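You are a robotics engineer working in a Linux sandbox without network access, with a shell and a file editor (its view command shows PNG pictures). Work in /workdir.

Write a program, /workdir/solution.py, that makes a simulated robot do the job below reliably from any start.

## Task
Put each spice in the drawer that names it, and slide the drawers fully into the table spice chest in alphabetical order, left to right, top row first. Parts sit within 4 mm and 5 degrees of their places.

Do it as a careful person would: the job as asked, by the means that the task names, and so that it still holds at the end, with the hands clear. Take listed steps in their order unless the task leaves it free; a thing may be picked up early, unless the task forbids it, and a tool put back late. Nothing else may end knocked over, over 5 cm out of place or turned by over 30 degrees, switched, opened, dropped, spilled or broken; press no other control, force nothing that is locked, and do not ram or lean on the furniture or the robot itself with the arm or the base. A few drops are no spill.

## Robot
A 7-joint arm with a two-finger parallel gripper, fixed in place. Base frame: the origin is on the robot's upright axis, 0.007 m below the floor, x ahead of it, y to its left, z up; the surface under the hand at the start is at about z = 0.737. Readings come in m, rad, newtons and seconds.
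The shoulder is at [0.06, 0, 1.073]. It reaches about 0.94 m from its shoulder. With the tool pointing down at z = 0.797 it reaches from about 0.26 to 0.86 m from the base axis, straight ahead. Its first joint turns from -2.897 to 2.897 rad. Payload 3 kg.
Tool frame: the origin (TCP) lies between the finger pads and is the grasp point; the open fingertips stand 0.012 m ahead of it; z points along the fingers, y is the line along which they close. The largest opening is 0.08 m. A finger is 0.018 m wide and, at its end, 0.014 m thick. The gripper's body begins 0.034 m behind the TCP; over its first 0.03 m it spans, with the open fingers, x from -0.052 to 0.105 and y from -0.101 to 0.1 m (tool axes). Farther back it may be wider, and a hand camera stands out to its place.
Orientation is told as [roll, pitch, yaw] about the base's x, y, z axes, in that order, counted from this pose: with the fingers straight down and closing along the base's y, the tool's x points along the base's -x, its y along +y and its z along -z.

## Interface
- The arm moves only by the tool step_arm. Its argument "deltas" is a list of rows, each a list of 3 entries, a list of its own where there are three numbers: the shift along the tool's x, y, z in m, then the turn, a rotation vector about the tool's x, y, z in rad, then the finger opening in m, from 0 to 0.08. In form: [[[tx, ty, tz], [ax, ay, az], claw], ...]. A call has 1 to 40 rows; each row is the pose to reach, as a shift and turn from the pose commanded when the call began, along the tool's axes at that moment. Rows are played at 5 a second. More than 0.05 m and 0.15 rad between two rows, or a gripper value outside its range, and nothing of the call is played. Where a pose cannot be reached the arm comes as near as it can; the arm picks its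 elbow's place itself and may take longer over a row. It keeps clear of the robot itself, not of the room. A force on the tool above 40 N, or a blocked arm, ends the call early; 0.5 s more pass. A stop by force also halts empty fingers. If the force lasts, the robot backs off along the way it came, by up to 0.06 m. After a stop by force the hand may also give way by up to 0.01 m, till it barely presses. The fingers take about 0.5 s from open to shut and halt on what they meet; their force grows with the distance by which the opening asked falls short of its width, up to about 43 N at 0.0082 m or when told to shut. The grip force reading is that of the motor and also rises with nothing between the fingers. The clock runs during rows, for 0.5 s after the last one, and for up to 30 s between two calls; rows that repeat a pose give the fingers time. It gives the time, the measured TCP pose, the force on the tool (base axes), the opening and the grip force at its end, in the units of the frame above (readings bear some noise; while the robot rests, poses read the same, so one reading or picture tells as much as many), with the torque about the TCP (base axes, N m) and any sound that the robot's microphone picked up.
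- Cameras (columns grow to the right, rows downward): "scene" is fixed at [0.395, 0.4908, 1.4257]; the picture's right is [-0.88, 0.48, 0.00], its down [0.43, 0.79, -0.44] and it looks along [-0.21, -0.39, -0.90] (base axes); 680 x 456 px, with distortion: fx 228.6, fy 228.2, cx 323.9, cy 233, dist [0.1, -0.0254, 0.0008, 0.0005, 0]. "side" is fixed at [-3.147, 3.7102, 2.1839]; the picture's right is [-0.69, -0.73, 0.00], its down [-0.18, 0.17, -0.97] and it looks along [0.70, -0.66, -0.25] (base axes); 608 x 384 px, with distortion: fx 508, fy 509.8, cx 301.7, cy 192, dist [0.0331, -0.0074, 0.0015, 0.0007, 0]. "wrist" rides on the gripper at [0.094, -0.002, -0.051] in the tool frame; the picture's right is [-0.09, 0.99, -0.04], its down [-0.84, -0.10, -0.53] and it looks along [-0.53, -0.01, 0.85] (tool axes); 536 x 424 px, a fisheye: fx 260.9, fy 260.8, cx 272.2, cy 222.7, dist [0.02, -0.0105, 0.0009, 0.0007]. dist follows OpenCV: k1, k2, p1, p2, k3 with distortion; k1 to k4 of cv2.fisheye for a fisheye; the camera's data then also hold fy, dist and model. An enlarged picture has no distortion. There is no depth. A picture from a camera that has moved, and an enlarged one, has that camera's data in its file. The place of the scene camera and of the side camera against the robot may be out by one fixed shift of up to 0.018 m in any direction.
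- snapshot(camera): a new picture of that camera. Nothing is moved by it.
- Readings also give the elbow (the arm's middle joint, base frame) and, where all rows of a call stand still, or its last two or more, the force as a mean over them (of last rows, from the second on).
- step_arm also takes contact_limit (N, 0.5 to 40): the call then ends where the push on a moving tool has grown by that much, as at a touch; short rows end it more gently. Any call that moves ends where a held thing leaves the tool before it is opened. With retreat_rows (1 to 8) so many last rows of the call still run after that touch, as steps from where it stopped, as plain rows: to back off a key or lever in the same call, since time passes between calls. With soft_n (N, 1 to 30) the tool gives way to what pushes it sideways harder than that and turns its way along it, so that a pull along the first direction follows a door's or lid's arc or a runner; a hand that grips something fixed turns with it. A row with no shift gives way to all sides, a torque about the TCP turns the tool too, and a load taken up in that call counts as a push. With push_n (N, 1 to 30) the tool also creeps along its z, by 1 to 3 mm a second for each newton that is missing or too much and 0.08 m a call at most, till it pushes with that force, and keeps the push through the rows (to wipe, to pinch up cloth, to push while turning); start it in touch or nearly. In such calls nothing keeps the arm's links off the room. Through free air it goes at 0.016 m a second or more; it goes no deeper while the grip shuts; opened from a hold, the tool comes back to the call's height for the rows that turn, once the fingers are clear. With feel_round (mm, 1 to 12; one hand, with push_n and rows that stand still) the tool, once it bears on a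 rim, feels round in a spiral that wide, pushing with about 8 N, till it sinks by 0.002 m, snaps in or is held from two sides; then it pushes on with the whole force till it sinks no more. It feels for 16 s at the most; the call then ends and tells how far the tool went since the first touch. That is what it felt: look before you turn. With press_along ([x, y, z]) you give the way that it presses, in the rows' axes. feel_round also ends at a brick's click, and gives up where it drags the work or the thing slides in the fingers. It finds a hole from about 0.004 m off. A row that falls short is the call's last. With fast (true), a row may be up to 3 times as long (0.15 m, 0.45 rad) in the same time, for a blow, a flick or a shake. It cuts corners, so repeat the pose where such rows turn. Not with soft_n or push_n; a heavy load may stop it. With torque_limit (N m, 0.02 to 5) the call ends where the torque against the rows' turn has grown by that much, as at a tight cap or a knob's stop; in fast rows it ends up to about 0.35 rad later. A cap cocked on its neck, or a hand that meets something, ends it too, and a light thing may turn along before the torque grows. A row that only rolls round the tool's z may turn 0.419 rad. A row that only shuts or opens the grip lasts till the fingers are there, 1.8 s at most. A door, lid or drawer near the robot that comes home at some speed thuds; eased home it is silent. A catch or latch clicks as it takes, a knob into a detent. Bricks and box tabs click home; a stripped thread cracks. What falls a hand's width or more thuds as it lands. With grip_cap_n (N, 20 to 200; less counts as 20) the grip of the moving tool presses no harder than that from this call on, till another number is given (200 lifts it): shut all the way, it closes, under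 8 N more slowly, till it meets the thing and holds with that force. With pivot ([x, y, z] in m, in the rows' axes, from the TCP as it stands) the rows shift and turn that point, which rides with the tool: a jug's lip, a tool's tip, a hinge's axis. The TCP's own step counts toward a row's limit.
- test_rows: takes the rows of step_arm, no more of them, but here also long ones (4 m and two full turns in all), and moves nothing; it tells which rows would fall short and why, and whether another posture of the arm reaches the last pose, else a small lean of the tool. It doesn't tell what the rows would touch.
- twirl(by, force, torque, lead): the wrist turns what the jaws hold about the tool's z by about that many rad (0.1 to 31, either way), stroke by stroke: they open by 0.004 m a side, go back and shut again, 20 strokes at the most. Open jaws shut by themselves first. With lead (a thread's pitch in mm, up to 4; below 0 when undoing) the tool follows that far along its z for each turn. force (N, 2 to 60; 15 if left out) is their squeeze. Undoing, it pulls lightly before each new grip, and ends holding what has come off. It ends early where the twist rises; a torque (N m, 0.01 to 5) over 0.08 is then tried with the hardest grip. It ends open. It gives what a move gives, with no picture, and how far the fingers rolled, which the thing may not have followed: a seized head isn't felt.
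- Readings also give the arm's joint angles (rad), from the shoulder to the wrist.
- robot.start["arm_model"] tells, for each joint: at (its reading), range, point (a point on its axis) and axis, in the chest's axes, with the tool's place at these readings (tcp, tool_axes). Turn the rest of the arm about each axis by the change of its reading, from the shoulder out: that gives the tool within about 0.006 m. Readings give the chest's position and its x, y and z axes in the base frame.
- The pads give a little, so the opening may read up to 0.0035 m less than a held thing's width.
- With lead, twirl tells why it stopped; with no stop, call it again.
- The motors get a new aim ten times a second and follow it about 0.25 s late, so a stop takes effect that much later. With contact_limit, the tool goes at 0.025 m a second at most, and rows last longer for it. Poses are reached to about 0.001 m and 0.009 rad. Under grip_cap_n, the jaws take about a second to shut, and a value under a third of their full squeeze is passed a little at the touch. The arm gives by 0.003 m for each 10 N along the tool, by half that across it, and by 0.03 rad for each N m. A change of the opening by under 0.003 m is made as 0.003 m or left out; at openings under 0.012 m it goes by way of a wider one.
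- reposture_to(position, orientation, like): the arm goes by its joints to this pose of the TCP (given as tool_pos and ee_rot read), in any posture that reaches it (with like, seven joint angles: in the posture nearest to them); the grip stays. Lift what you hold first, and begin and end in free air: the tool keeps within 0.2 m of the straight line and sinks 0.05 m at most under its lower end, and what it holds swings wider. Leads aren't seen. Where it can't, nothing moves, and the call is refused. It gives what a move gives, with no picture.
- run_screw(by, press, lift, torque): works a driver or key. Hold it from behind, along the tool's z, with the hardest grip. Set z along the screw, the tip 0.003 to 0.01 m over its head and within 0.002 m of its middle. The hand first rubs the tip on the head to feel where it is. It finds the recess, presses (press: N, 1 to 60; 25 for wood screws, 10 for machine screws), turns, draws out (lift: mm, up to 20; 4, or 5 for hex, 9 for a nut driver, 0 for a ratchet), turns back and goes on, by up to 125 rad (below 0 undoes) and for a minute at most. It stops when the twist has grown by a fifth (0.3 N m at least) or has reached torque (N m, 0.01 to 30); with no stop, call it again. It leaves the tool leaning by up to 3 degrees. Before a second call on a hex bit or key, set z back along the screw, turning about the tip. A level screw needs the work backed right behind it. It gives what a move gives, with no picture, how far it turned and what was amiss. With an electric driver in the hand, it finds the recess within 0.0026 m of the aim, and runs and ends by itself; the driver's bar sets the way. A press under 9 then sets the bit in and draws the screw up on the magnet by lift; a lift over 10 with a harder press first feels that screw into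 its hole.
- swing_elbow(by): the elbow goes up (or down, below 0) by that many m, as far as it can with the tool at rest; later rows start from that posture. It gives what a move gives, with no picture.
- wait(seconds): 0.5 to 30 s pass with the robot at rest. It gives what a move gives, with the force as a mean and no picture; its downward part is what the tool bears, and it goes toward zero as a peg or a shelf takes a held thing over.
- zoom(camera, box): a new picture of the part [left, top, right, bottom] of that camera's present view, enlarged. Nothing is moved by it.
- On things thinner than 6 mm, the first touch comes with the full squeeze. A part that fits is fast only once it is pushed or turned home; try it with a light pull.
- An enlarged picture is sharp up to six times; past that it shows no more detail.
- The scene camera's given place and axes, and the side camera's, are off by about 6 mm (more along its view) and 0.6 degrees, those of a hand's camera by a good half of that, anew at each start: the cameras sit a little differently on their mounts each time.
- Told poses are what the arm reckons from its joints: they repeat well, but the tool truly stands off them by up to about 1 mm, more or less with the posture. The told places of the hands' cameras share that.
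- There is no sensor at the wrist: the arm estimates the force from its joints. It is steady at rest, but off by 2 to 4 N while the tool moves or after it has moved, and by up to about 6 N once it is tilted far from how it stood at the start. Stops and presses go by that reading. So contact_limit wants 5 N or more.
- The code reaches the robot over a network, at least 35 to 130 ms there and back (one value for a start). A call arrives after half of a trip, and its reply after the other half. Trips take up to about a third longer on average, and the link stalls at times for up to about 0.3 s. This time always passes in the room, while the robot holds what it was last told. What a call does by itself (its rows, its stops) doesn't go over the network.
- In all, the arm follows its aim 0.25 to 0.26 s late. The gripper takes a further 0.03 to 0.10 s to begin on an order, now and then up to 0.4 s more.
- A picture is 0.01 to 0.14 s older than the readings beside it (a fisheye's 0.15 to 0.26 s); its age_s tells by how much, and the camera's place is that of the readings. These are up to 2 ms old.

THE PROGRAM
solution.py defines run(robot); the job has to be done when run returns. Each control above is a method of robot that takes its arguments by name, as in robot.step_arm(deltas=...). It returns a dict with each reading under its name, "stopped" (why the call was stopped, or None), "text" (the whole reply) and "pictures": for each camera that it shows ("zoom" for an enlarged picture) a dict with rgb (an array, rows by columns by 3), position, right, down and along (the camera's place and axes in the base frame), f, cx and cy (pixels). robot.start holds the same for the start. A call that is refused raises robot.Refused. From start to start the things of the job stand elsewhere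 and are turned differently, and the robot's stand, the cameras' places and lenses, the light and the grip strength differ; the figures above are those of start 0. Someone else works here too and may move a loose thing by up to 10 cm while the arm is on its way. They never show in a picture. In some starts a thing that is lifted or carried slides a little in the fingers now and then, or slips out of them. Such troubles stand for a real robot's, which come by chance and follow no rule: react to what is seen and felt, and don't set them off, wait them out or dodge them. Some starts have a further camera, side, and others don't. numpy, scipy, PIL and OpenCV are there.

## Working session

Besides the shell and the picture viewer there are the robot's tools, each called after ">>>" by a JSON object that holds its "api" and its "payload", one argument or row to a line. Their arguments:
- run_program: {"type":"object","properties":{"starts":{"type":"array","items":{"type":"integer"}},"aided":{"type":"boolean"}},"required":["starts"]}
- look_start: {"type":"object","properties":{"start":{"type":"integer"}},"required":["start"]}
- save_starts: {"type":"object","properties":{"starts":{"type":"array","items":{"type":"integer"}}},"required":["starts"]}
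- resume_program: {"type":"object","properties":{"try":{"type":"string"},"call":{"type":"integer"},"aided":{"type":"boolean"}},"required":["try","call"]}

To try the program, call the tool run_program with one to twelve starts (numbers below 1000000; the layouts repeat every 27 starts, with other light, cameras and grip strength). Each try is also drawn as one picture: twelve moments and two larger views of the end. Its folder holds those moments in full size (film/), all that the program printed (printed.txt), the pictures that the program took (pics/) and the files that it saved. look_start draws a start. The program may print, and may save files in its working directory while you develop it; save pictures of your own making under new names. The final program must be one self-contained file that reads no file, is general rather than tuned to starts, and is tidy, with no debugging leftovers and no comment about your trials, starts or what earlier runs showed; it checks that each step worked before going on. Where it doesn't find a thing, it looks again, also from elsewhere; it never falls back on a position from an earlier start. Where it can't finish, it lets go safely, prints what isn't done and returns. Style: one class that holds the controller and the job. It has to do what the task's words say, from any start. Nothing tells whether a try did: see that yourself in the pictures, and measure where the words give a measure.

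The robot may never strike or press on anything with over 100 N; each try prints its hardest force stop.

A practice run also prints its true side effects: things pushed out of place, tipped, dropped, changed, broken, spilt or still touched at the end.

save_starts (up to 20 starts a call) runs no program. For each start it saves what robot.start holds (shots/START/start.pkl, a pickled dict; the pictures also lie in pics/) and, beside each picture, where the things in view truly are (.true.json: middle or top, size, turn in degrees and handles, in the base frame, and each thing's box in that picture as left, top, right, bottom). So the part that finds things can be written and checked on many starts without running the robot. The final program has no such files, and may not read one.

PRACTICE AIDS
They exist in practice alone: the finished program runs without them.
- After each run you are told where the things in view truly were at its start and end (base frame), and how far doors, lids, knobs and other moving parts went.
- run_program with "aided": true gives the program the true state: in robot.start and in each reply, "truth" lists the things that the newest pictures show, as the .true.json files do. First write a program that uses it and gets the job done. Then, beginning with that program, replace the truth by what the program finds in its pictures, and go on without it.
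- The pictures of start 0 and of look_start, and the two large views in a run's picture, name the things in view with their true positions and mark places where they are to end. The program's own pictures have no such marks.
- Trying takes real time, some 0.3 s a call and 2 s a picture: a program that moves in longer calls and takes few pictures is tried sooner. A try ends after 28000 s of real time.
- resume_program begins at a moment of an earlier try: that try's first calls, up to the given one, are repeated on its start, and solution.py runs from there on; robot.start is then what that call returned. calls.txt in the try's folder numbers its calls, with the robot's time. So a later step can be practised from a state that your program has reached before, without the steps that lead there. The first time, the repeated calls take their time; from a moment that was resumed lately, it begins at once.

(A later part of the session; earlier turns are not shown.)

```bash
cd /workdir && sed -n 40,170p src/c_arm.py
```

```text
        self.forearm_kink = np.arccos(unit(points[5] - points[3]) @ axes[4])
        self.hand_length = hand @ axes[6]
        self.hand_offset = np.linalg.norm(hand - self.hand_length * axes[6])

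    def forward(self, joints):
        """The tool's pose for joint angles, single or stacked."""
        model = self.robot.start["arm_model"]
        poses = frame(self.robot.start["chest position"])
        turns = np.moveaxis(joints - model["at"], -1, 0)
        for point, axis, turn in zip(np.array(model["point"]), unit(np.array(model["axis"])), turns):
            poses = poses @ frame(point, np.multiply.outer(turn, axis)) @ frame(-point)
        return poses @ frame(model["tcp"], Rotation.from_matrix(np.transpose(model["tool_axes"])).as_rotvec())

    def bearing(self, points):
        return np.arctan2(points[..., 1] - self.shoulder[1], points[..., 0] - self.shoulder[0])

    def radius(self, points):
        return np.linalg.norm(points[..., :2] - self.shoulder[:2], axis=-1)

    def posture(self, poses):
        """The easiest posture for each tool pose. Its strain is infinite where there is none."""
        roll = np.linspace(self.limits[6, 0] + 0.03, self.limits[6, 1] - 0.03, 72)
        x, y, z, tcp = (poses[:, None, :3, k] for k in range(4))
        outward = y * np.sin(roll)[:, None] - x * np.cos(roll)[:, None]
        hinge = np.cross(outward, z)
        wrist = tcp - self.hand_length * z - self.hand_offset * outward
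        span = np.linalg.norm(wrist - self.shoulder, axis=-1)
        line = unit(wrist - self.shoulder)
        left = unit(np.cross(UP, line))
        over = np.cross(line, left)
        opening = np.arccos(np.clip(
            (span ** 2 + self.forearm ** 2 - self.upper_arm ** 2) / (2 * span * self.forearm), -1, 1))
        dip = opening + self.forearm_kink
        sideways, upwards = dot(hinge, left), dot(hinge, over)
        needed = dot(hinge, line) / np.tan(dip) / (np.hypot(sideways, upwards) + 1e-9)
        swing = wrap(np.arcsin(np.clip(needed, -1, 1)) - np.arctan2(upwards, sideways))
        crest = over * np.cos(swing)[..., None] + left * np.sin(swing)[..., None]
        along = line * np.cos(dip)[..., None] - crest * np.sin(dip)[..., None]
        twist = np.arccos(np.clip(dot(hinge, np.cross(crest, line)), -1, 1))
        bend = np.arctan2(dot(along, outward), dot(along, z))
        slack = self.upper_arm + self.forearm - span
        spare_roll = np.minimum(roll - self.limits[6, 0], self.limits[6, 1] - roll)
        strain = (2.0 * swing ** 2 + 0.5 * twist ** 2 + np.exp(-spare_roll / 0.15)
                  + np.exp(-np.maximum(slack, 0) / 0.01))
        strain[(slack < 1.0 * MM) | (span < 0.24) | (abs(needed) > 1) | (abs(swing) > 0.9)
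               | (twist > 1.9) | (bend < self.limits[5, 0] + 0.1) | (bend > 2.3)] = np.inf
        best = np.arange(len(poses)), strain.argmin(axis=1)
        return SimpleNamespace(strain=strain[best], roll=roll[best[1]], wrist=wrist[best], hinge=hinge[best],
                               along=along[best], bend=bend[best],
                               knuckle=wrist[best] + outward[best] * self.hand_offset / 2)

    @staticmethod
    def outline_hand():
        """Points on the edges of the hand without its fingers, in the tool frame."""
        camera = frame((0.09, 0, -0.05)) @ about(1, -0.57)
        angle, depth = grid(np.arange(16) * np.pi / 8, (-0.29, -0.11))
        return np.vstack([
            box_skin(*HAND_BODY, 0.007, 2), box_skin((-0.053, -0.016, -0.084), (-0.03, 0.016, -0.044), 0.007, 2),
            place(camera, box_skin((-0.016, -0.015, -0.03), (0.014, 0.015, -0.002), 0.007, 2)),
            np.linspace((0.03, 0, -0.082), (0.075, 0, -0.064), 7), 0.047 * heading(angle) + np.outer(depth, UP)])

    @staticmethod
    def outline_fingers(opening):
        """Points on both fingers at an opening, or at each of several, in the tool frame."""
        sections = [(12, 6, 0, 14.5), (9, 9, 0, 14.5), (1, 9, 0, 14.5), (-6, 9, 0, 14.5),
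                    (-15, 10, 12, 21), (-24, 10.5, 12, 27), (-33, 10.5, 12, 27)]
        points = np.array([(x * MM, side * y * MM, z * MM, side)
                           for z, half, inner, outer in sections for side in (-1, 1)
                           for x in (-half, 0, half) for y in np.linspace(inner, outer, 3)])
        return points[:, :3] + np.multiply.outer(opening, np.outer(points[:, 3], (0, 0.5, 0)))

    def clearance(self, points, ignore=(), table=True):
        """How far each point is from the table and from the things on it."""
        nearest = points[..., 2] - self.table if table else np.ones(points.shape[:-1])
        nearest = np.minimum(nearest, 0.1)
        if self.table_pose is not None:
            x, y, z = np.moveaxis(place(np.linalg.inv(self.table_pose), points), -1, 0)
            to_walls = np.minimum(TABLE_HALF[0] - x, TABLE_HALF[1] + y)
            nearest = np.minimum(nearest, to_walls + np.interp(z, (0.14, 0.2), (0.02, -0.02)))
        for thing in self.things:
            if thing in ignore or thing is self.held:
                continue
            low, high = thing.shape.bounds * thing.size
            offset = points - place(thing.pose, (low + high) / 2)
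            near = np.einsum("...i,...i", offset, offset) < (nearest.clip(0) + np.linalg.norm(high - low) / 2) ** 2
            local = place(np.linalg.inv(thing.pose), points[near])
            for low, high in thing.shape.boxes * thing.size:
                nearest[near] = np.minimum(nearest[near], box_distance(local, low, high))
        return nearest

    def hand_clearance(self, poses, more=(), ignore=()):
        """How far the hand, with more sets of points in its frame, is from everything at each pose."""
        room = self.clearance(place(poses, np.vstack([self.hand_skin, *more])), ignore).min(axis=-1)
        for chest in self.of_shape(CHEST):
            ledge = place(np.linalg.inv(poses) @ chest.pose, box_skin(*CHEST.boxes[0] * chest.size, 0.012, 2))
            round_axis = np.stack([np.hypot(ledge[..., 0], ledge[..., 1]), ledge[..., 2]], axis=-1)
            to_wrist = box_distance(round_axis, (-1, -0.29), (0.05, -0.11))
            room = np.minimum(room, np.minimum(to_wrist, box_distance(ledge, *HAND_BODY)).min(axis=-1))
        return room

    def arm_clearance(self, posture):
        """How far the wrist and the forearm are from everything, for each posture."""
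        aside, back, size = np.array([(0, 0, 0.052), (0.04, 0, 0.055), (0.08, 0, 0.055), (0.085, 0.06, 0.04),
                                      (0.08, 0.12, 0.035), (0.04, 0.18, 0.05), (0, 0.24, 0.06), (0, 0.32, 0.06)]).T
        centres = (posture.wrist[:, None] + posture.hinge[:, None] * aside[:, None]
                   - posture.along[:, None] * back[:, None])
        return np.minimum((self.clearance(centres) - size).min(axis=1), self.clearance(posture.knuckle) - 0.052)

    def effort(self, poses, opening, touching=(), ignore=()):
        """How awkward each tool pose is: infinite if out of reach or too near anything.

        The fingers alone may meet the things in touching; those in ignore don't count at all.
        """
        posture = self.posture(poses)
        cost = posture.strain + barrier(self.arm_clearance(posture), 0.012, 0.015)
        fine = np.isfinite(cost)
        fingers = place(poses[fine], self.outline_fingers(np.broadcast_to(opening, len(poses))[fine]))
        cost[fine] += barrier(self.clearance(fingers, [*touching, *ignore], table=False).min(axis=1), 2.5 * MM, 2 * MM)
        fine = np.isfinite(cost)
        cost[fine] += barrier(self.hand_clearance(poses[fine], ignore=ignore), 4 * MM, 7 * MM)
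        for failed in self.failed:
            distance, angle = gap(failed, poses)
            cost += 3 * np.exp(-(distance / 0.1) ** 2 - (angle / 0.35) ** 2)
        return cost

    # Moving.

    def note(self, reply):
        """Keep the readings of a reply."""
        self.reply = reply
        turn = Rotation.from_euler("xyz", reply["ee_rot"]).as_rotvec()
```

```bash
cd /workdir && cat src/d_table.py src/e_sight.py
```

```text
    def flatten(self, view, plane, half, pitch):
        """A view as it falls on a frame's xy plane (x along the columns), and where that is valid."""
        xs, ys = (np.arange(-round(h / pitch), round(h / pitch) + 1) * pitch for h in np.broadcast_to(half, 2))
        points = np.stack([*np.meshgrid(xs, ys), np.zeros((len(ys), len(xs)))], axis=-1)
        seen = place(np.linalg.inv(self.camera(view)) @ plane, points)
        spots = self.pixels(view, seen).astype(np.float32)
        shrink = pitch * view.focal[0] / np.linalg.norm(seen[len(ys) // 2, len(xs) // 2])
        rgb = view.rgb.astype(np.float32)
        if shrink > 1.3:
            rgb = cv2.GaussianBlur(rgb, (0, 0), 0.35 * shrink)
        image = cv2.remap(rgb, spots, None, cv2.INTER_LINEAR, borderMode=cv2.BORDER_REPLICATE)
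        valid = cv2.remap(view.free, spots, None, cv2.INTER_NEAREST) > 0
        return image, valid & (unit(seen)[..., 2] > 0.5)

    # The table.

    def find_table(self, views):
        """Fit the table's outline. Its frame has x away from the robot."""
        pitch, half = 0.008, 1.2
        middle = np.array([self.shoulder[0] + 0.5, 0.0, self.table])
        field = 0.0
        for view in views:
            image, valid = self.flatten(view, frame(middle), half, pitch)
            field += edge_field(image, 0.02) * ndimage.binary_erosion(valid, iterations=3)
        field /= np.maximum(abs(field), 1.0) ** 0.5
        size = len(field)
        depth, width = np.round(TABLE_HALF / pitch).astype(int)
        best = -np.inf
        for yaw in np.radians(np.arange(-80, 80, 1.0)):
            crosswise = (field * np.exp(-2j * yaw)).real.astype(np.float32)
            turn = cv2.getRotationMatrix2D((size // 2, size // 2), np.degrees(yaw), 1)
            crosswise = cv2.GaussianBlur(cv2.warpAffine(crosswise, turn, (size, size)), (0, 0), 1.5)
            long_side = cv2.blur(crosswise, (1, 2 * width + 1))
            short_side = -cv2.blur(crosswise, (2 * depth + 1, 1))
            score = sum(np.roll(long_side, side * depth, 1) + np.roll(short_side, side * width, 0) for side in (-1, 1))
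            offsets = (np.arange(size) - size // 2) * pitch
            robot = place(about(2, -yaw), self.shoulder - middle)
            score[:, abs(offsets - TABLE_HALF[0] - robot[0] - 0.2) > 0.15] = -np.inf
            score[abs(offsets - robot[1]) > TABLE_HALF[1]] = -np.inf
            row, column = np.unravel_index(score.argmax(), score.shape)
            if score[row, column] > best:
                best = score[row, column]
                self.table_pose = frame(middle) @ about(2, yaw) @ frame((offsets[column], offsets[row], 0))
        return best

    def outline_table(self):
        """Find the table from the first pictures, then again with views from over its middle to both ends."""
        views = [self.lens, self.as_view(self.robot.start["pictures"]["scene"], on_hand=False)]
        self.find_table(views)
        for yaw in (-1.2, 1.2):
            if self.travel(self.overview(yaw)):
                views.append(self.snapshot())
        self.find_table(views)
        return views

    def overview(self, yaw):
        """A pose of the tool high over the table, clear of everything."""
        return self.table_pose @ frame((-0.18, 0, 0.32)) @ about(2, yaw) @ FINGERS_DOWN

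    def survey(self, shift=0.0):
        """Pictures of the whole table from above."""
        spots = [(-0.2, y) for y in np.linspace(0.42, -0.42, 4)] + [(0.1, y) for y in np.linspace(-0.42, 0.42, 5)]
        views = []
        for x, y in spots:
            target = place(self.table_pose, (x + shift, y * (1 - 4 * abs(shift)), 0))
            if self.go_above(target, 0.31):
                views.append(self.snapshot())
        return views

    def go_above(self, target, height):
        """Bring the camera as nearly over a target as the arm and the room allow."""
        inward = -heading(self.bearing(target))
        to_middle = unit((self.table_pose[:3, 3] - target) * (1, 1, 0))
        eye = target + height * UP + inward * max(self.radius(target) - 0.82, 0)
        return any(self.go_look(target, eye + shift) for shift in (0, 0.05 * inward, 0.06 * to_middle, 0.13 * to_middle))

    # Finding shapes in pictures.

    def new_thing(self, shape, pose):
        return SimpleNamespace(key=object(), shape=shape, pose=pose, size=np.full(3, self.scale), name=None)

    def edges_on(self, views, plane, half, pitch, cover=()):
        """The edges that the views show on a plane, the nearer views counting more, without those of known things."""
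        if not views:
            raise Setback("the camera can't get over the place")
        total, weights = 0.0, 1e-6
        for view in views:
            image, valid = self.flatten(self.covered(view, cover), plane, half, pitch)
            valid = ndimage.binary_erosion(valid, iterations=2)
            x, y, z = place(np.linalg.inv(plane), self.camera(view)[:3, 3]) / pitch
            rows, columns = (np.arange(size) - size // 2 for size in valid.shape)
            weight = valid * (z ** 2 / ((columns - x) ** 2 + (rows[:, None] - y) ** 2 + z ** 2)) ** 4
            grain = z / view.focal[0]
            total += weight * edge_field(image, view.faint / max(grain, 1.0), max(0.7, 0.6 * grain))
            weights += weight
        return (total / weights).astype(np.complex64)

    def covered(self, view, things):
        """A view in which the things are masked; of a board only the rim."""
        free = view.free.copy()
        for thing in things:
            low, high = thing.shape.bounds * thing.size + np.array([[-2], [2]]) * MM
            parts = thing.shape.boxes * thing.size + np.array([[-2], [2]]) * MM
            if thing.shape is DRAWER:
                parts = [((low[0], -2 * MM, 0), high), parts[-1]]
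            elif thing.shape is BOARD:
                parts = [(np.minimum(a, b) - (1.5 * MM, 1.5 * MM, a[2]), np.maximum(a, b) + 1.5 * MM)
                         for a, b in zip(*[(BOARD.points + way * BOARD.directions)[BOARD.points[:, 2] > 0] * thing.size
                                           for way in (-7 * MM, 7 * MM)])]
            for low, high in parts:
                corners = np.array(list(product(*zip(low, high))))
                spots = self.project(view, place(thing.pose, (corners[:, None] + corners).reshape(-1, 3) / 2))
                cv2.fillConvexPoly(free, cv2.convexHull(spots.clip(-5000, 5000).round().astype(np.int32)), 0)
        return SimpleNamespace(**{**vars(view), "free": free, "inner": view.inner & free})

    def matches(self, field, plane, pitch, shape, blur, count, face=np.eye(4)):
        """The best places on a plane for a shape's outline from above, as things with a score."""
        points, directions = contour(shape, UP * 10)
        if shape.parts is None:
            on_top = (abs(points[:, 2] - shape.level) < 3 * MM) & (abs(directions[:, 2]) < 0.7)
            points, directions = points[on_top], directions[on_top]
        points, directions = place(face, points), directions @ face[:3, :3].T
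        middle = np.r_[(points[:, :2].min(axis=0) + points[:, :2].max(axis=0)) / 2, shape.level] * self.scale
        offsets = (points * self.scale - middle) @ (1, 1j, 0) / pitch
        votes = -(directions @ (1, 1j, 0)) ** 2 / len(points)
        reach = abs(offsets).max()
        size = [fft.next_fast_len(int(length + reach) + 1) for length in field.shape]
        spectrum = ndimage.fourier_gaussian(fft.fft2(field, size), blur / pitch)
        best, best_yaw = np.full(field.shape, -1.0, np.float32), np.zeros(field.shape)
        for yaw in np.linspace(0, 2 * np.pi, 2 * int(2 * reach * pitch / blur + 4), endpoint=False):
            kernel, turned = np.zeros(size, np.complex64), np.round(offsets * np.exp(1j * yaw))
            np.add.at(kernel, (turned.imag.astype(int), turned.real.astype(int)), votes * np.exp(2j * yaw))
            score = fft.ifft2(spectrum * fft.fft2(kernel).conj()).real[:len(field), :field.shape[1]]
            best_yaw[score > best] = yaw
            np.maximum(best, score, out=best)
        found = []
        for _ in range(count):
            row, column = np.unravel_index(best.argmax(), best.shape)
            spot = frame(((column - best.shape[1] // 2) * pitch, (row - len(best) // 2) * pitch, 0))
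            found.append(self.new_thing(shape, plane @ spot @ about(2, best_yaw[row, column]) @ frame(-middle) @ face))
            found[-1].score = best[row, column]
            cv2.circle(best, (int(column), int(row)), int(np.ptp(points[:, 0]) / pitch), -1.0, -1)
        return found

    def edges_near(self, view, thing, window):
        """For the points of a thing's edges that should show, the picture's best edge within a window (m) of each."""
        eye = self.camera(view)[:3, 3]
        local, directions = contour(thing.shape, place(np.linalg.inv(thing.pose), eye) / thing.size)
        points = place(thing.pose, local * thing.size)
        spots = self.project(view, points)
        along = self.project(view, points + MM * directions @ thing.pose[:3, :3].T) - spots
        zoom = view.focal[0] / np.linalg.norm(points - eye, axis=1)
        shown = (sample(view.inner, spots) > 0) & (np.linalg.norm(along, axis=1) > 0.3 * MM * zoom)
        for other in self.things:
            if other is not thing and other.shape in (CHEST, DRAWER):
                inside = np.linalg.inv(other.pose)
                boxes = other.shape.boxes * other.size + np.array([[-2], [2]]) * MM * (1 if other.shape is DRAWER else -1)
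                shown &= ~hidden_by(boxes, place(inside, points), place(inside, eye))
        if shown.sum() < 8:
            return None
        local, spots, along, zoom = local[shown], spots[shown], unit(along[shown]), zoom[shown]
        normal = along[:, ::-1] * (1, -1)
        steps = np.linspace(-1.2, 1.2, 41)
        reach = np.maximum(window * zoom, 1.5)
        probes = spots[:, None] + (reach[:, None] * steps)[..., None] * normal[:, None]
        spread = (zoom[:, None] * np.linspace(-1, 1, 5) * MM)[..., None] * along[:, None]
        dx, dy = (sample(slope, probes[:, :, None] + spread[:, None]).mean(axis=2) for slope in view.slopes)
        across, lengthwise = (np.linalg.norm(dx * way[:, :1, None] + dy * way[:, 1:, None], axis=-1)
                              for way in (normal, along))
        peaks = (across[:, 1:-1] >= across[:, :-2]) & (across[:, 1:-1] > across[:, 2:])
        clear = np.maximum(across - 1.3 * lengthwise - across.min(axis=1)[:, None], 0)[:, 1:-1] * peaks
        index, best = np.arange(len(spots)), (clear * np.exp(-0.8 * steps[1:-1] ** 2)).argmax(axis=1)
        before, peak, after = (across[index, best + k] for k in range(3))
        offset = steps[best + 1] + (steps[1] - steps[0]) * np.clip(
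            (after - before) / (4 * peak - 2 * after - 2 * before + 1e-9), -0.5, 0.5)
        trust = clear[index, best] ** 2 / (clear[index, best] ** 2 + view.noise ** 2)
        return SimpleNamespace(local=local, normal=normal, spots=spots + normal * (offset * reach)[:, None], trust=trust,
                               reach=reach, support=trust * np.exp(-offset ** 2), share=shown.mean())

    def fit(self, views, thing, windows, freedom, mount_freedom=(0,) * 6):
        """Move a thing's model onto the edges in the views, in ever narrower windows (mm). Gives their support.

        The freedoms tell how far shift, turn, size and stretch of the thing, and the camera's mount, may be off.
        """
        spread = np.r_[np.pad(freedom, (0, 10 - len(freedom))), mount_freedom]
        moves = np.diag(spread)[spread > 0]
        pose, size, mount_error = thing.pose, thing.size, self.mount_error

        def apply(amounts):
            change = amounts @ moves
            thing.pose = pose @ frame(change[:3], change[3:6])
            thing.size = size * (1 + change[6] + change[7:10])
            self.mount_error = mount_error @ frame(change[10:13], change[13:])

        def misses(amounts):
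            apply(amounts)
            return np.concatenate([dot(self.project(view, place(thing.pose, edges.local * thing.size)) - edges.spots,
                                       edges.normal) for view, edges in seen])

        state, seen = np.zeros(len(moves)), []
        for window in windows:
            seen = [(view, edges) for view in views if (edges := self.edges_near(view, thing, window * MM))]
            if not seen:
                return 0.0
            trust, reach = (np.concatenate([getattr(edges, name) for _, edges in seen]) for name in ("trust", "reach"))
            miss = misses(state)
            slopes = np.stack([(misses(state + 1e-3 * move) - miss) / 1e-3 for move in np.eye(len(state))], axis=1)
            step = np.zeros(len(state))
            for softness in (1.0, 0.5, 0.3, 0.3):
                weight = trust / (1 + ((miss + slopes @ step) / (softness * reach)) ** 2) / (0.5 * reach) ** 2
                step = -np.linalg.solve(slopes.T * weight @ slopes + np.eye(len(state)), slopes.T * weight @ miss + state)
            state = state + step
            apply(state)
        share = max(edges.share for _, edges in seen)
        return np.concatenate([edges.support for _, edges in seen]).mean() * min(1.0, share / (0.7 if thing.shape.parts else 0.2))

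    def refit(self, views, thing, windows, freedom, least):
        """Fit a thing anew, unless the edges give less than the least support. True if they did bear it out."""
        pose = thing.pose
        score = self.fit(views, thing, windows, freedom)
        self.log("refit", thing, score)
        if score < least:
            thing.pose = pose
        return score >= least

    def ground(self, points, margin=3 * MM):
        """The height of the table or board under each point."""
        heights = np.full(points.shape[:-1], self.table)
        for board in self.of_shape(BOARD):
            low, high = BOARD.bounds * board.size
            beyond = box_distance(place(np.linalg.inv(board.pose), points)[..., :2], low[:2], high[:2])
            heights = np.where(beyond < margin, self.table + high[2], heights)
        return heights

    def of_shape(self, *shapes):
        return [thing for thing in self.things if any(thing.shape is shape for shape in shapes)]

    @staticmethod
    def middle(thing):
        return place(thing.pose, thing.shape.bounds.mean(axis=0) * thing.size)

    def spot(self, shape, views, region, half, count=1, pitch=0.8 * MM, cover=()):
        """The likeliest places of a shape that stands on a region's plane, the best first."""
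        plane = region @ frame(shape.level * self.scale * UP)
        field = self.edges_on(views, plane, half, pitch, cover)
        found = self.matches(field, plane, pitch, shape, max(pitch, MM), count)
        if shape.kind == "ginger":
            turned_over = frame(shape.bounds[1, 2] * self.scale * UP) @ about(1, np.pi)
            found += self.matches(field, plane, pitch, shape, max(pitch, MM), count, turned_over)
        if shape is DRAWER:
            reversal = frame((0, DRAWER.bounds[1, 1] * self.scale, 0)) @ about(2, np.pi)
            found += [self.new_thing(shape, thing.pose @ reversal) for thing in found]
        for thing in found:
            nearest = sorted(views, key=lambda view: np.linalg.norm(view.told[:3, 3] - thing.pose[:3, 3]))[:4]
            thing.score = self.fit(nearest, thing, (3, 2, 1.5, 1, 1), ON_PLANE)
        return sorted(found, key=lambda thing: -thing.score)

    def tint(self, view, thing):
        """A spice's redness and blueness against the table's, and its brightness against what is round it."""
        rim = contour(thing.shape, place(np.linalg.inv(thing.pose), self.camera(view)[:3, 3]))[0] * thing.size
        core = thing.shape.parts[0].mean(axis=0) * thing.size
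        inner, outer = (np.log(np.median(sample(view.rgb, self.project(view, place(thing.pose, points))), axis=0) + 8.0)
                        for points in (core + 0.55 * (rim - core), rim + 0.012 * unit(rim - core)))
        return np.r_[(inner - self.white)[::2] - (inner - self.white)[1], (inner - outer).mean()]

    def off_colour(self, view, spice):
        """What a spice's score loses for its tint."""
        wanted = TINTS[spice.shape.kind]
        leeway = 0.08 + 0.2 * np.hypot(*wanted[:2])
        misfit = (self.tint(view, spice) - wanted) / (leeway, leeway, 0.38)
        return 0.04 * max(dot(misfit, misfit) - 2.0, 0.0)

    def blobs(self, views, region, half):
        """Places where edges close round something small that is not known yet, the clearest first."""
        pitch, plane = 2 * MM, region @ frame(0.011 * UP)
        field = self.edges_on(views, plane, half, pitch, self.things)
        offsets = (np.arange(-12, 13) + 1j * np.arange(-12, 13)[:, None]) * pitch
        ring = (abs(offsets) > 5 * MM) & (abs(offsets) < 24 * MM)
        score = signal.fftconvolve(field, ring * np.exp(-2j * np.angle(offsets)) / ring.sum(), "same").real
        spread = ndimage.gaussian_filter(abs(field), 6) - abs(ndimage.gaussian_filter(field, 6))
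        score = ndimage.gaussian_filter(np.minimum(score, spread), 1.5)
        rows, columns = np.nonzero((score == ndimage.maximum_filter(score, 25)) & (score > 0.06))
        order = np.argsort(-score[rows, columns])
        spots = np.stack([columns - score.shape[1] // 2, rows - len(score) // 2, 0 * rows], axis=1)[order] * pitch
        return list(place(plane, spots))
```

```bash
cd /workdir && cat src/f_find.py
```

```text
    # Finding the things.

    def look_round(self):
        """Find the table, the chest, the boards, the drawers and the spices."""
        self.outline_table()
        views = self.search_chest()
        tops = [self.flatten(view, self.table_pose, TABLE_HALF - 0.1, 0.02) for view in views]
        self.white = np.log(np.median(np.vstack([image[valid] for image, valid in tops]), axis=0) + 8.0)
        self.note_drawers(views, self.table_pose, TABLE_HALF - 0.02)
        self.note_boards(views)
        self.log("boards", self.chest, views)
        self.search(views, self.table_pose, TABLE_HALF - 0.02)

    def search_chest(self):
        """Survey the table till the chest is found. Gives the survey's views."""
        for shift in (0.0, 0.04, -0.04):
            views = self.survey(shift)
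            if views and self.find_chest(views):
                return views
        raise Setback("the chest is nowhere to be seen")

    def find_chest(self, views):
        """Find the chest. Seen from all sides it gives the table's height, the scale and the camera's mount."""
        self.things = [thing for thing in self.things if thing.shape is not CHEST]
        found, mount_error = [], self.mount_error
        for lift in (-0.012, 0.0, 0.012):
            plane = raised(self.table_pose, CHEST.level * self.scale + lift)
            field = self.edges_on(views, plane, TABLE_HALF - 0.05, 4 * MM)
            found += self.matches(field, plane, 4 * MM, CHEST, 5 * MM, 1)
        best = max(found, key=lambda thing: thing.score)
        freedom = (0.02, 0.02, 0.02, 0, 0, 0.2, 0.04)
        chest = max((self.new_thing(CHEST, best.pose @ about(2, turn)) for turn in (0, np.pi)),
                    key=lambda thing: self.fit(views, thing, (12, 9, 7, 5, 4, 3, 3), freedom))
        self.things.insert(0, chest)
        middle, inward, views = self.middle(chest), yaw_of(chest.pose) + np.pi / 2, list(views)
        looks = [(inward, rise, self.bearing(middle) + yaw) for rise, yaw in ((1.45, 2.9), (1.2, 1.45), (1.45, 0), (1.2, -1.4))]
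        looks += [(inward + side, rise, inward + side) for side, rise in ((-0.6, 0.6), (0, 0.4), (0.6, 0.6))]
        for direction, rise, yaw in looks:
            if self.go_look(middle, middle + 0.26 * (UP * np.sin(rise) - heading(direction) * np.cos(rise)), yaw):
                views.append(self.close_up(middle, 0.13))
        windows = (14, 12, 10, 8, 7, 6, 5, 4, 3, 2, 1.5, 1, 1)
        if self.fit(views, chest, windows, freedom, (0.004,) * 3 + (0.008,) * 3) < 0.55:
            self.mount_error, self.things[0] = mount_error, self.chest or chest
            return False
        self.chest, self.scale = chest, chest.size[0]
        self.table = self.table_pose[2, 3] = chest.pose[2, 3]
        return True

    def is_vacant(self, thing):
        """Whether a thing would stand beside the known ones, not in them."""
        low, high = thing.shape.bounds * thing.size
        core = place(thing.pose, np.linspace((0, low[1] + 0.02, 5 * MM), (0, high[1] - 0.02, 5 * MM), 9))
        return all(box_distance(place(np.linalg.inv(other.pose), core), *other.shape.bounds * other.size).min() > 0
                   for other in self.of_shape(CHEST, DRAWER, thing.shape))

    def note_boards(self, views):
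        plane = raised(self.table_pose, BOARD.level)
        field = self.edges_on(views, plane, TABLE_HALF - 0.02, 3 * MM, self.things)
        found = self.matches(field, plane, 3 * MM, BOARD, 4 * MM, 5)
        for board in found:
            board.pose[2, 3], board.size = self.table, np.ones(3)
            board.score += self.fit(views, board, (12, 9, 6, 4, 3, 2, 1.5), (0.01, 0.01, 0, 0, 0, 0.1, 0, 0.06, 0.06))
        for board in sorted(found, key=lambda thing: -thing.score):
            if board.score > (0.8 if len(self.of_shape(BOARD)) < 2 else 1.2) and self.is_vacant(board):
                self.things.append(board)

    def note_drawers(self, views, region, half):
        """Add the drawers that the views show and that are not known yet, as yet without their names."""
        missing = len(NAMES) - len(self.of_shape(DRAWER))
        if missing > 0:
            for drawer in self.spot(DRAWER, views, region, half, missing + 1, 1.5 * MM, self.of_shape(CHEST, DRAWER)):
                if drawer.score > 0.36 and self.is_vacant(drawer):
                    self.things.append(drawer)

    def search(self, views, region, half):
        """Take a close look at whatever is new in the views of a region, till nothing is missing."""
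        self.note_drawers(views, region, half)
        for drawer in sorted(self.of_shape(DRAWER), key=lambda thing: self.bearing(self.middle(thing))):
            if drawer.name is None and not self.name_drawer(drawer):
                self.things.remove(drawer)
        for blob in self.blobs(views, region, half)[:2 * len(self.missing_spices()) + 4]:
            for _ in range(3):
                is_new = self.clearance(blob[None], self.of_shape(BOARD), table=False)[0] > 2 * MM
                if not (is_new and self.missing_spices() and self.name_spice(blob)):
                    break

    def known(self, shape, name):
        return next((thing for thing in self.of_shape(shape) if thing.name == name), None)

    def missing_spices(self):
        return [name for name in NAMES if name not in self.filled and not self.known(SPICES[name], name)]

    def look_down(self, target, reach):
        if not self.go_above(target, 0.24):
            raise Setback("the camera can't get over the place")
        return self.close_up(target, reach)

    def name_drawer(self, drawer):
        """Read the label on a drawer's floor. Where a spice covers it, know the drawer again by its front's colour."""
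        view = self.look_down(self.middle(drawer), 0.075)
        if self.fit([view], drawer, (4, 3, 2, 1.5, 1, 1), ON_PLANE) < 0.65:
            return False
        label = drawer.pose @ frame(np.array([0, 60, 3.75]) * MM * self.scale) @ about(0, np.pi)
        image, _ = self.flatten(view, label, np.array([22, 9]) * MM * self.scale, 0.2 * MM * self.scale)
        tone = cv2.GaussianBlur(np.log(image.mean(axis=2) + 12.0), (0, 0), 1)
        ink = cv2.morphologyEx(tone, cv2.MORPH_BLACKHAT, np.ones((15, 15), np.uint8))
        likeness = {name: cv2.matchTemplate(ink, lettering(name, 169), cv2.TM_CCOEFF_NORMED).max() for name in NAMES}
        front = place(drawer.pose, np.linspace((-20, 3, 33.5), (20, 3, 33.5), 21) * MM * self.scale)
        colour = np.log(np.median(sample(view.rgb, self.project(view, front)), axis=0) + 8.0)
        name = max(likeness, key=likeness.get)
        if likeness[name] < 0.6:
            unlike = {name: np.std(known - colour) for name, known in self.front_colours.items()}
            name = min(unlike, key=unlike.get, default=None)
            if name is None or name in self.protrusion or unlike[name] > 0.12:
                return False
        self.front_colours.setdefault(name, colour)
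        self.forget(self.known(DRAWER, name))
        self.filled.discard(name)
        drawer.name = name
        return True

    def forget(self, thing):
        self.things = [other for other in self.things if other is not thing]

    def best_spice(self, view, names, spot, half):
        """Of the named spices, the one that fits a close picture best by its outline and its colour."""
        found = []
        around = spot + 0.025 * heading(np.arange(8) * np.pi / 4)
        for name, height in product(names, np.unique(self.ground(around))):
            for spice in self.spot(SPICES[name], [view], frame((*spot[:2], height)), half, cover=self.things):
                spice.score -= self.off_colour(view, spice) + 0.15 * (self.ground(self.middle(spice)) != height)
                spice.name = name
                found.append(spice)
        return max(found, key=lambda thing: thing.score)

    def name_spice(self, spot):
        """Look at a spot, and again at a find far off its middle. True if that is a spice, which is then kept."""
        for _ in range(2):
            spice = self.best_spice(self.look_down(spot, 0.07), NAMES, spot, 0.06)
            self.log("spice", spice, spice.score)
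            if spice.score < 0.3 or np.hypot(*(self.middle(spice) - spot)[:2]) < 0.025:
                break
            spot = self.middle(spice)
        rival = self.known(spice.shape, spice.name)
        if spice.score <= (rival.score if rival else 0.42):
            return False
        self.forget(rival)
        self.things.append(spice)
        return True

    def check_neighbours(self):
        """Find anew the loose drawers below the camera that no longer stand where they did."""
        view = self.snapshot()
        for drawer in self.loose_drawers():
            offset = self.middle(drawer) - view.told[:3, 3]
            edges = self.edges_near(view, drawer, 2.5 * MM)
            if np.hypot(*offset[:2]) < 0.22 and edges and edges.share > 0.7 and edges.support.mean() < 0.42:
                self.find(DRAWER, drawer.name)
                return False
        return True

    def loose_drawers(self):
        return [thing for thing in self.of_shape(DRAWER) if thing.name not in self.protrusion and thing is not self.held]

    def find(self, shape, name):
        """A fresh close look at a drawer or spice. If it is gone, look round its place, then over the whole table."""
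        thing = self.known(shape, name)
        last = self.middle(thing) if thing else None
        for shift in (None, 0.03, -0.03, None):
            thing = self.known(shape, name)
            if thing:
                view = self.look_down(self.middle(thing), 0.075 if shape is DRAWER else 0.055)
                if self.confirm(thing, view):
                    return thing, view
                self.forget(thing)
            if shift is not None:
                self.search(self.survey(shift), self.table_pose, TABLE_HALF - 0.02)
            elif last is not None:
                sideways = 0.06 * heading(self.bearing(last) + np.pi / 2)
                views = [self.snapshot() for side in (-1, 1) if self.go_above(last + side * sideways, 0.3)]
                self.search(views, frame((*last[:2], self.table)), 0.17)
                last = None
        raise Setback(f"the {name} {'drawer ' * (shape is DRAWER)}is nowhere to be seen")

    def confirm(self, thing, view):
        """Measure a thing anew in a close picture from above. False if it isn't there."""
        if thing.shape is DRAWER:
            return self.fit([view], thing, (4, 3, 2, 1.5, 1, 1), ON_PLANE) > 0.65
        self.forget(thing)
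        seen = self.best_spice(view, {thing.name, *self.missing_spices()}, self.middle(thing), 0.05)
        thing.pose, thing.score = seen.pose, seen.score
        self.things.append(thing)
        return seen.name == thing.name and seen.score > 0.42

    def clutter(self, drawer, view):
        """How much a drawer's floor shows of red patches and of shading aslant of its walls. An empty one shows little."""
        floor = drawer.pose @ frame(FLOOR_MIDDLE * self.scale)
        tone = np.log(self.flatten(view, floor, np.array([18, 32]) * MM * self.scale, 0.5 * MM * self.scale)[0] + 12.0)
        slanting = 720 * ndimage.gaussian_filter(tone, (6, 6, 0), order=(1, 1, 0))
        redness = ndimage.gaussian_filter(tone[..., 0] - tone[..., 1], 5)
        return np.sqrt(dot(slanting, slanting).mean()) + 3 * np.ptp(np.percentile(redness, (35, 90)))

    def spice_inside(self, drawer, view):
        """A drawer's spice as it best fits on its floor in a close picture from above, with the room at its ends."""
        cavity, free = CAVITY * self.scale, np.zeros_like(view.free)
        corners = self.project(view, place(drawer.pose, box_skin(*cavity, 1)))
        cv2.fillConvexPoly(free, cv2.convexHull(corners.astype(np.int32)), 1)
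        brightened = SimpleNamespace(**{**vars(view), "rgb": np.sqrt(view.rgb * np.float32(255)), "free": free})
        found = self.spot(SPICES[drawer.name], [self.with_slopes(brightened)],
                          drawer.pose @ frame(FLOOR_MIDDLE * self.scale), np.ptp(cavity, axis=0)[:2] / 2, 3)
        for spice in found:
            body = place(np.linalg.inv(drawer.pose) @ spice.pose, np.vstack(spice.shape.parts) * spice.size)
            side_room, spice.end_room, _ = np.minimum(body - cavity[0], cavity[1] - body).min(axis=0)
            spice.score += 50 * min(min(side_room, spice.end_room) + 2 * MM, 0) - self.off_colour(view, spice) / 2
        spice = max(found, key=lambda thing: thing.score)
        self.log("inside", spice, (spice.score, self.clutter(drawer, view), spice.end_room))
        return spice

    def front_views(self):
        """Yield close pictures of the chest's front from one side after another, taken with the fingers open."""
        face, inward = place(self.chest.pose, SLOTS.mean(axis=0) + 0.017 * UP), yaw_of(self.chest.pose) + np.pi / 2
        for side, rise in ((-0.55, 0.65), (0.55, 0.65), (0, 0.5), (0, 0.9), (-0.7, 1.0), (0.7, 1.0)):
            if self.go_look(face, face + 0.25 * (UP * np.sin(rise) - heading(inward + side) * np.cos(rise))):
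                if self.claw < WIDE_OPEN:
                    self.set_claw(WIDE_OPEN)
                yield self.close_up(face, 0.12)

    def inspect_chest(self):
        """Measure the chest from the front, and how far each drawer stands out of it."""
        for attempt in range(3):
            if attempt:
                self.search_chest()
            more_views = self.front_views()
            views = list(islice(more_views, 2))
            if self.refit(views, self.chest, (8, 6, 4, 3, 2, 1.5, 1, 1), ON_PLANE, 0.55):
                break
        expected = [name for name in NAMES if name in self.protrusion or not self.known(DRAWER, name)]
        unseen = [name for name in expected if not self.measure_protrusion(name, views)]
        if unseen:
            views = list(islice(more_views, 2))
        for name in unseen:
            if not self.measure_protrusion(name, views):
                self.protrusion.pop(name, None)
                self.filled.discard(name)
        self.log("slots", self.chest, views)

    def measure_protrusion(self, name, views):
        """Find a drawer along its slot. False if it isn't there; it is then expected in front of the chest."""
        self.forget(self.known(DRAWER, name))
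        drawer = max((self.new_thing(DRAWER, self.resting(name, out)) for out in np.arange(0, 0.068, 2 * MM)),
                     key=lambda thing: self.fit(views, thing, (2,), (1e-5,)))
        self.things.append(drawer)
        drawer.name = name
        if self.refit(views, drawer, (2, 1.5, 1, 1), (0.5 * MM, 3 * MM, 0.3 * MM), 0.53):
            self.protrusion[name] = -(np.linalg.inv(self.slot(name)) @ drawer.pose)[1, 3]
            return True
        drawer.pose = self.slot(name, 0.1)
        drawer.pose[2, 3] = self.table
        return False
```

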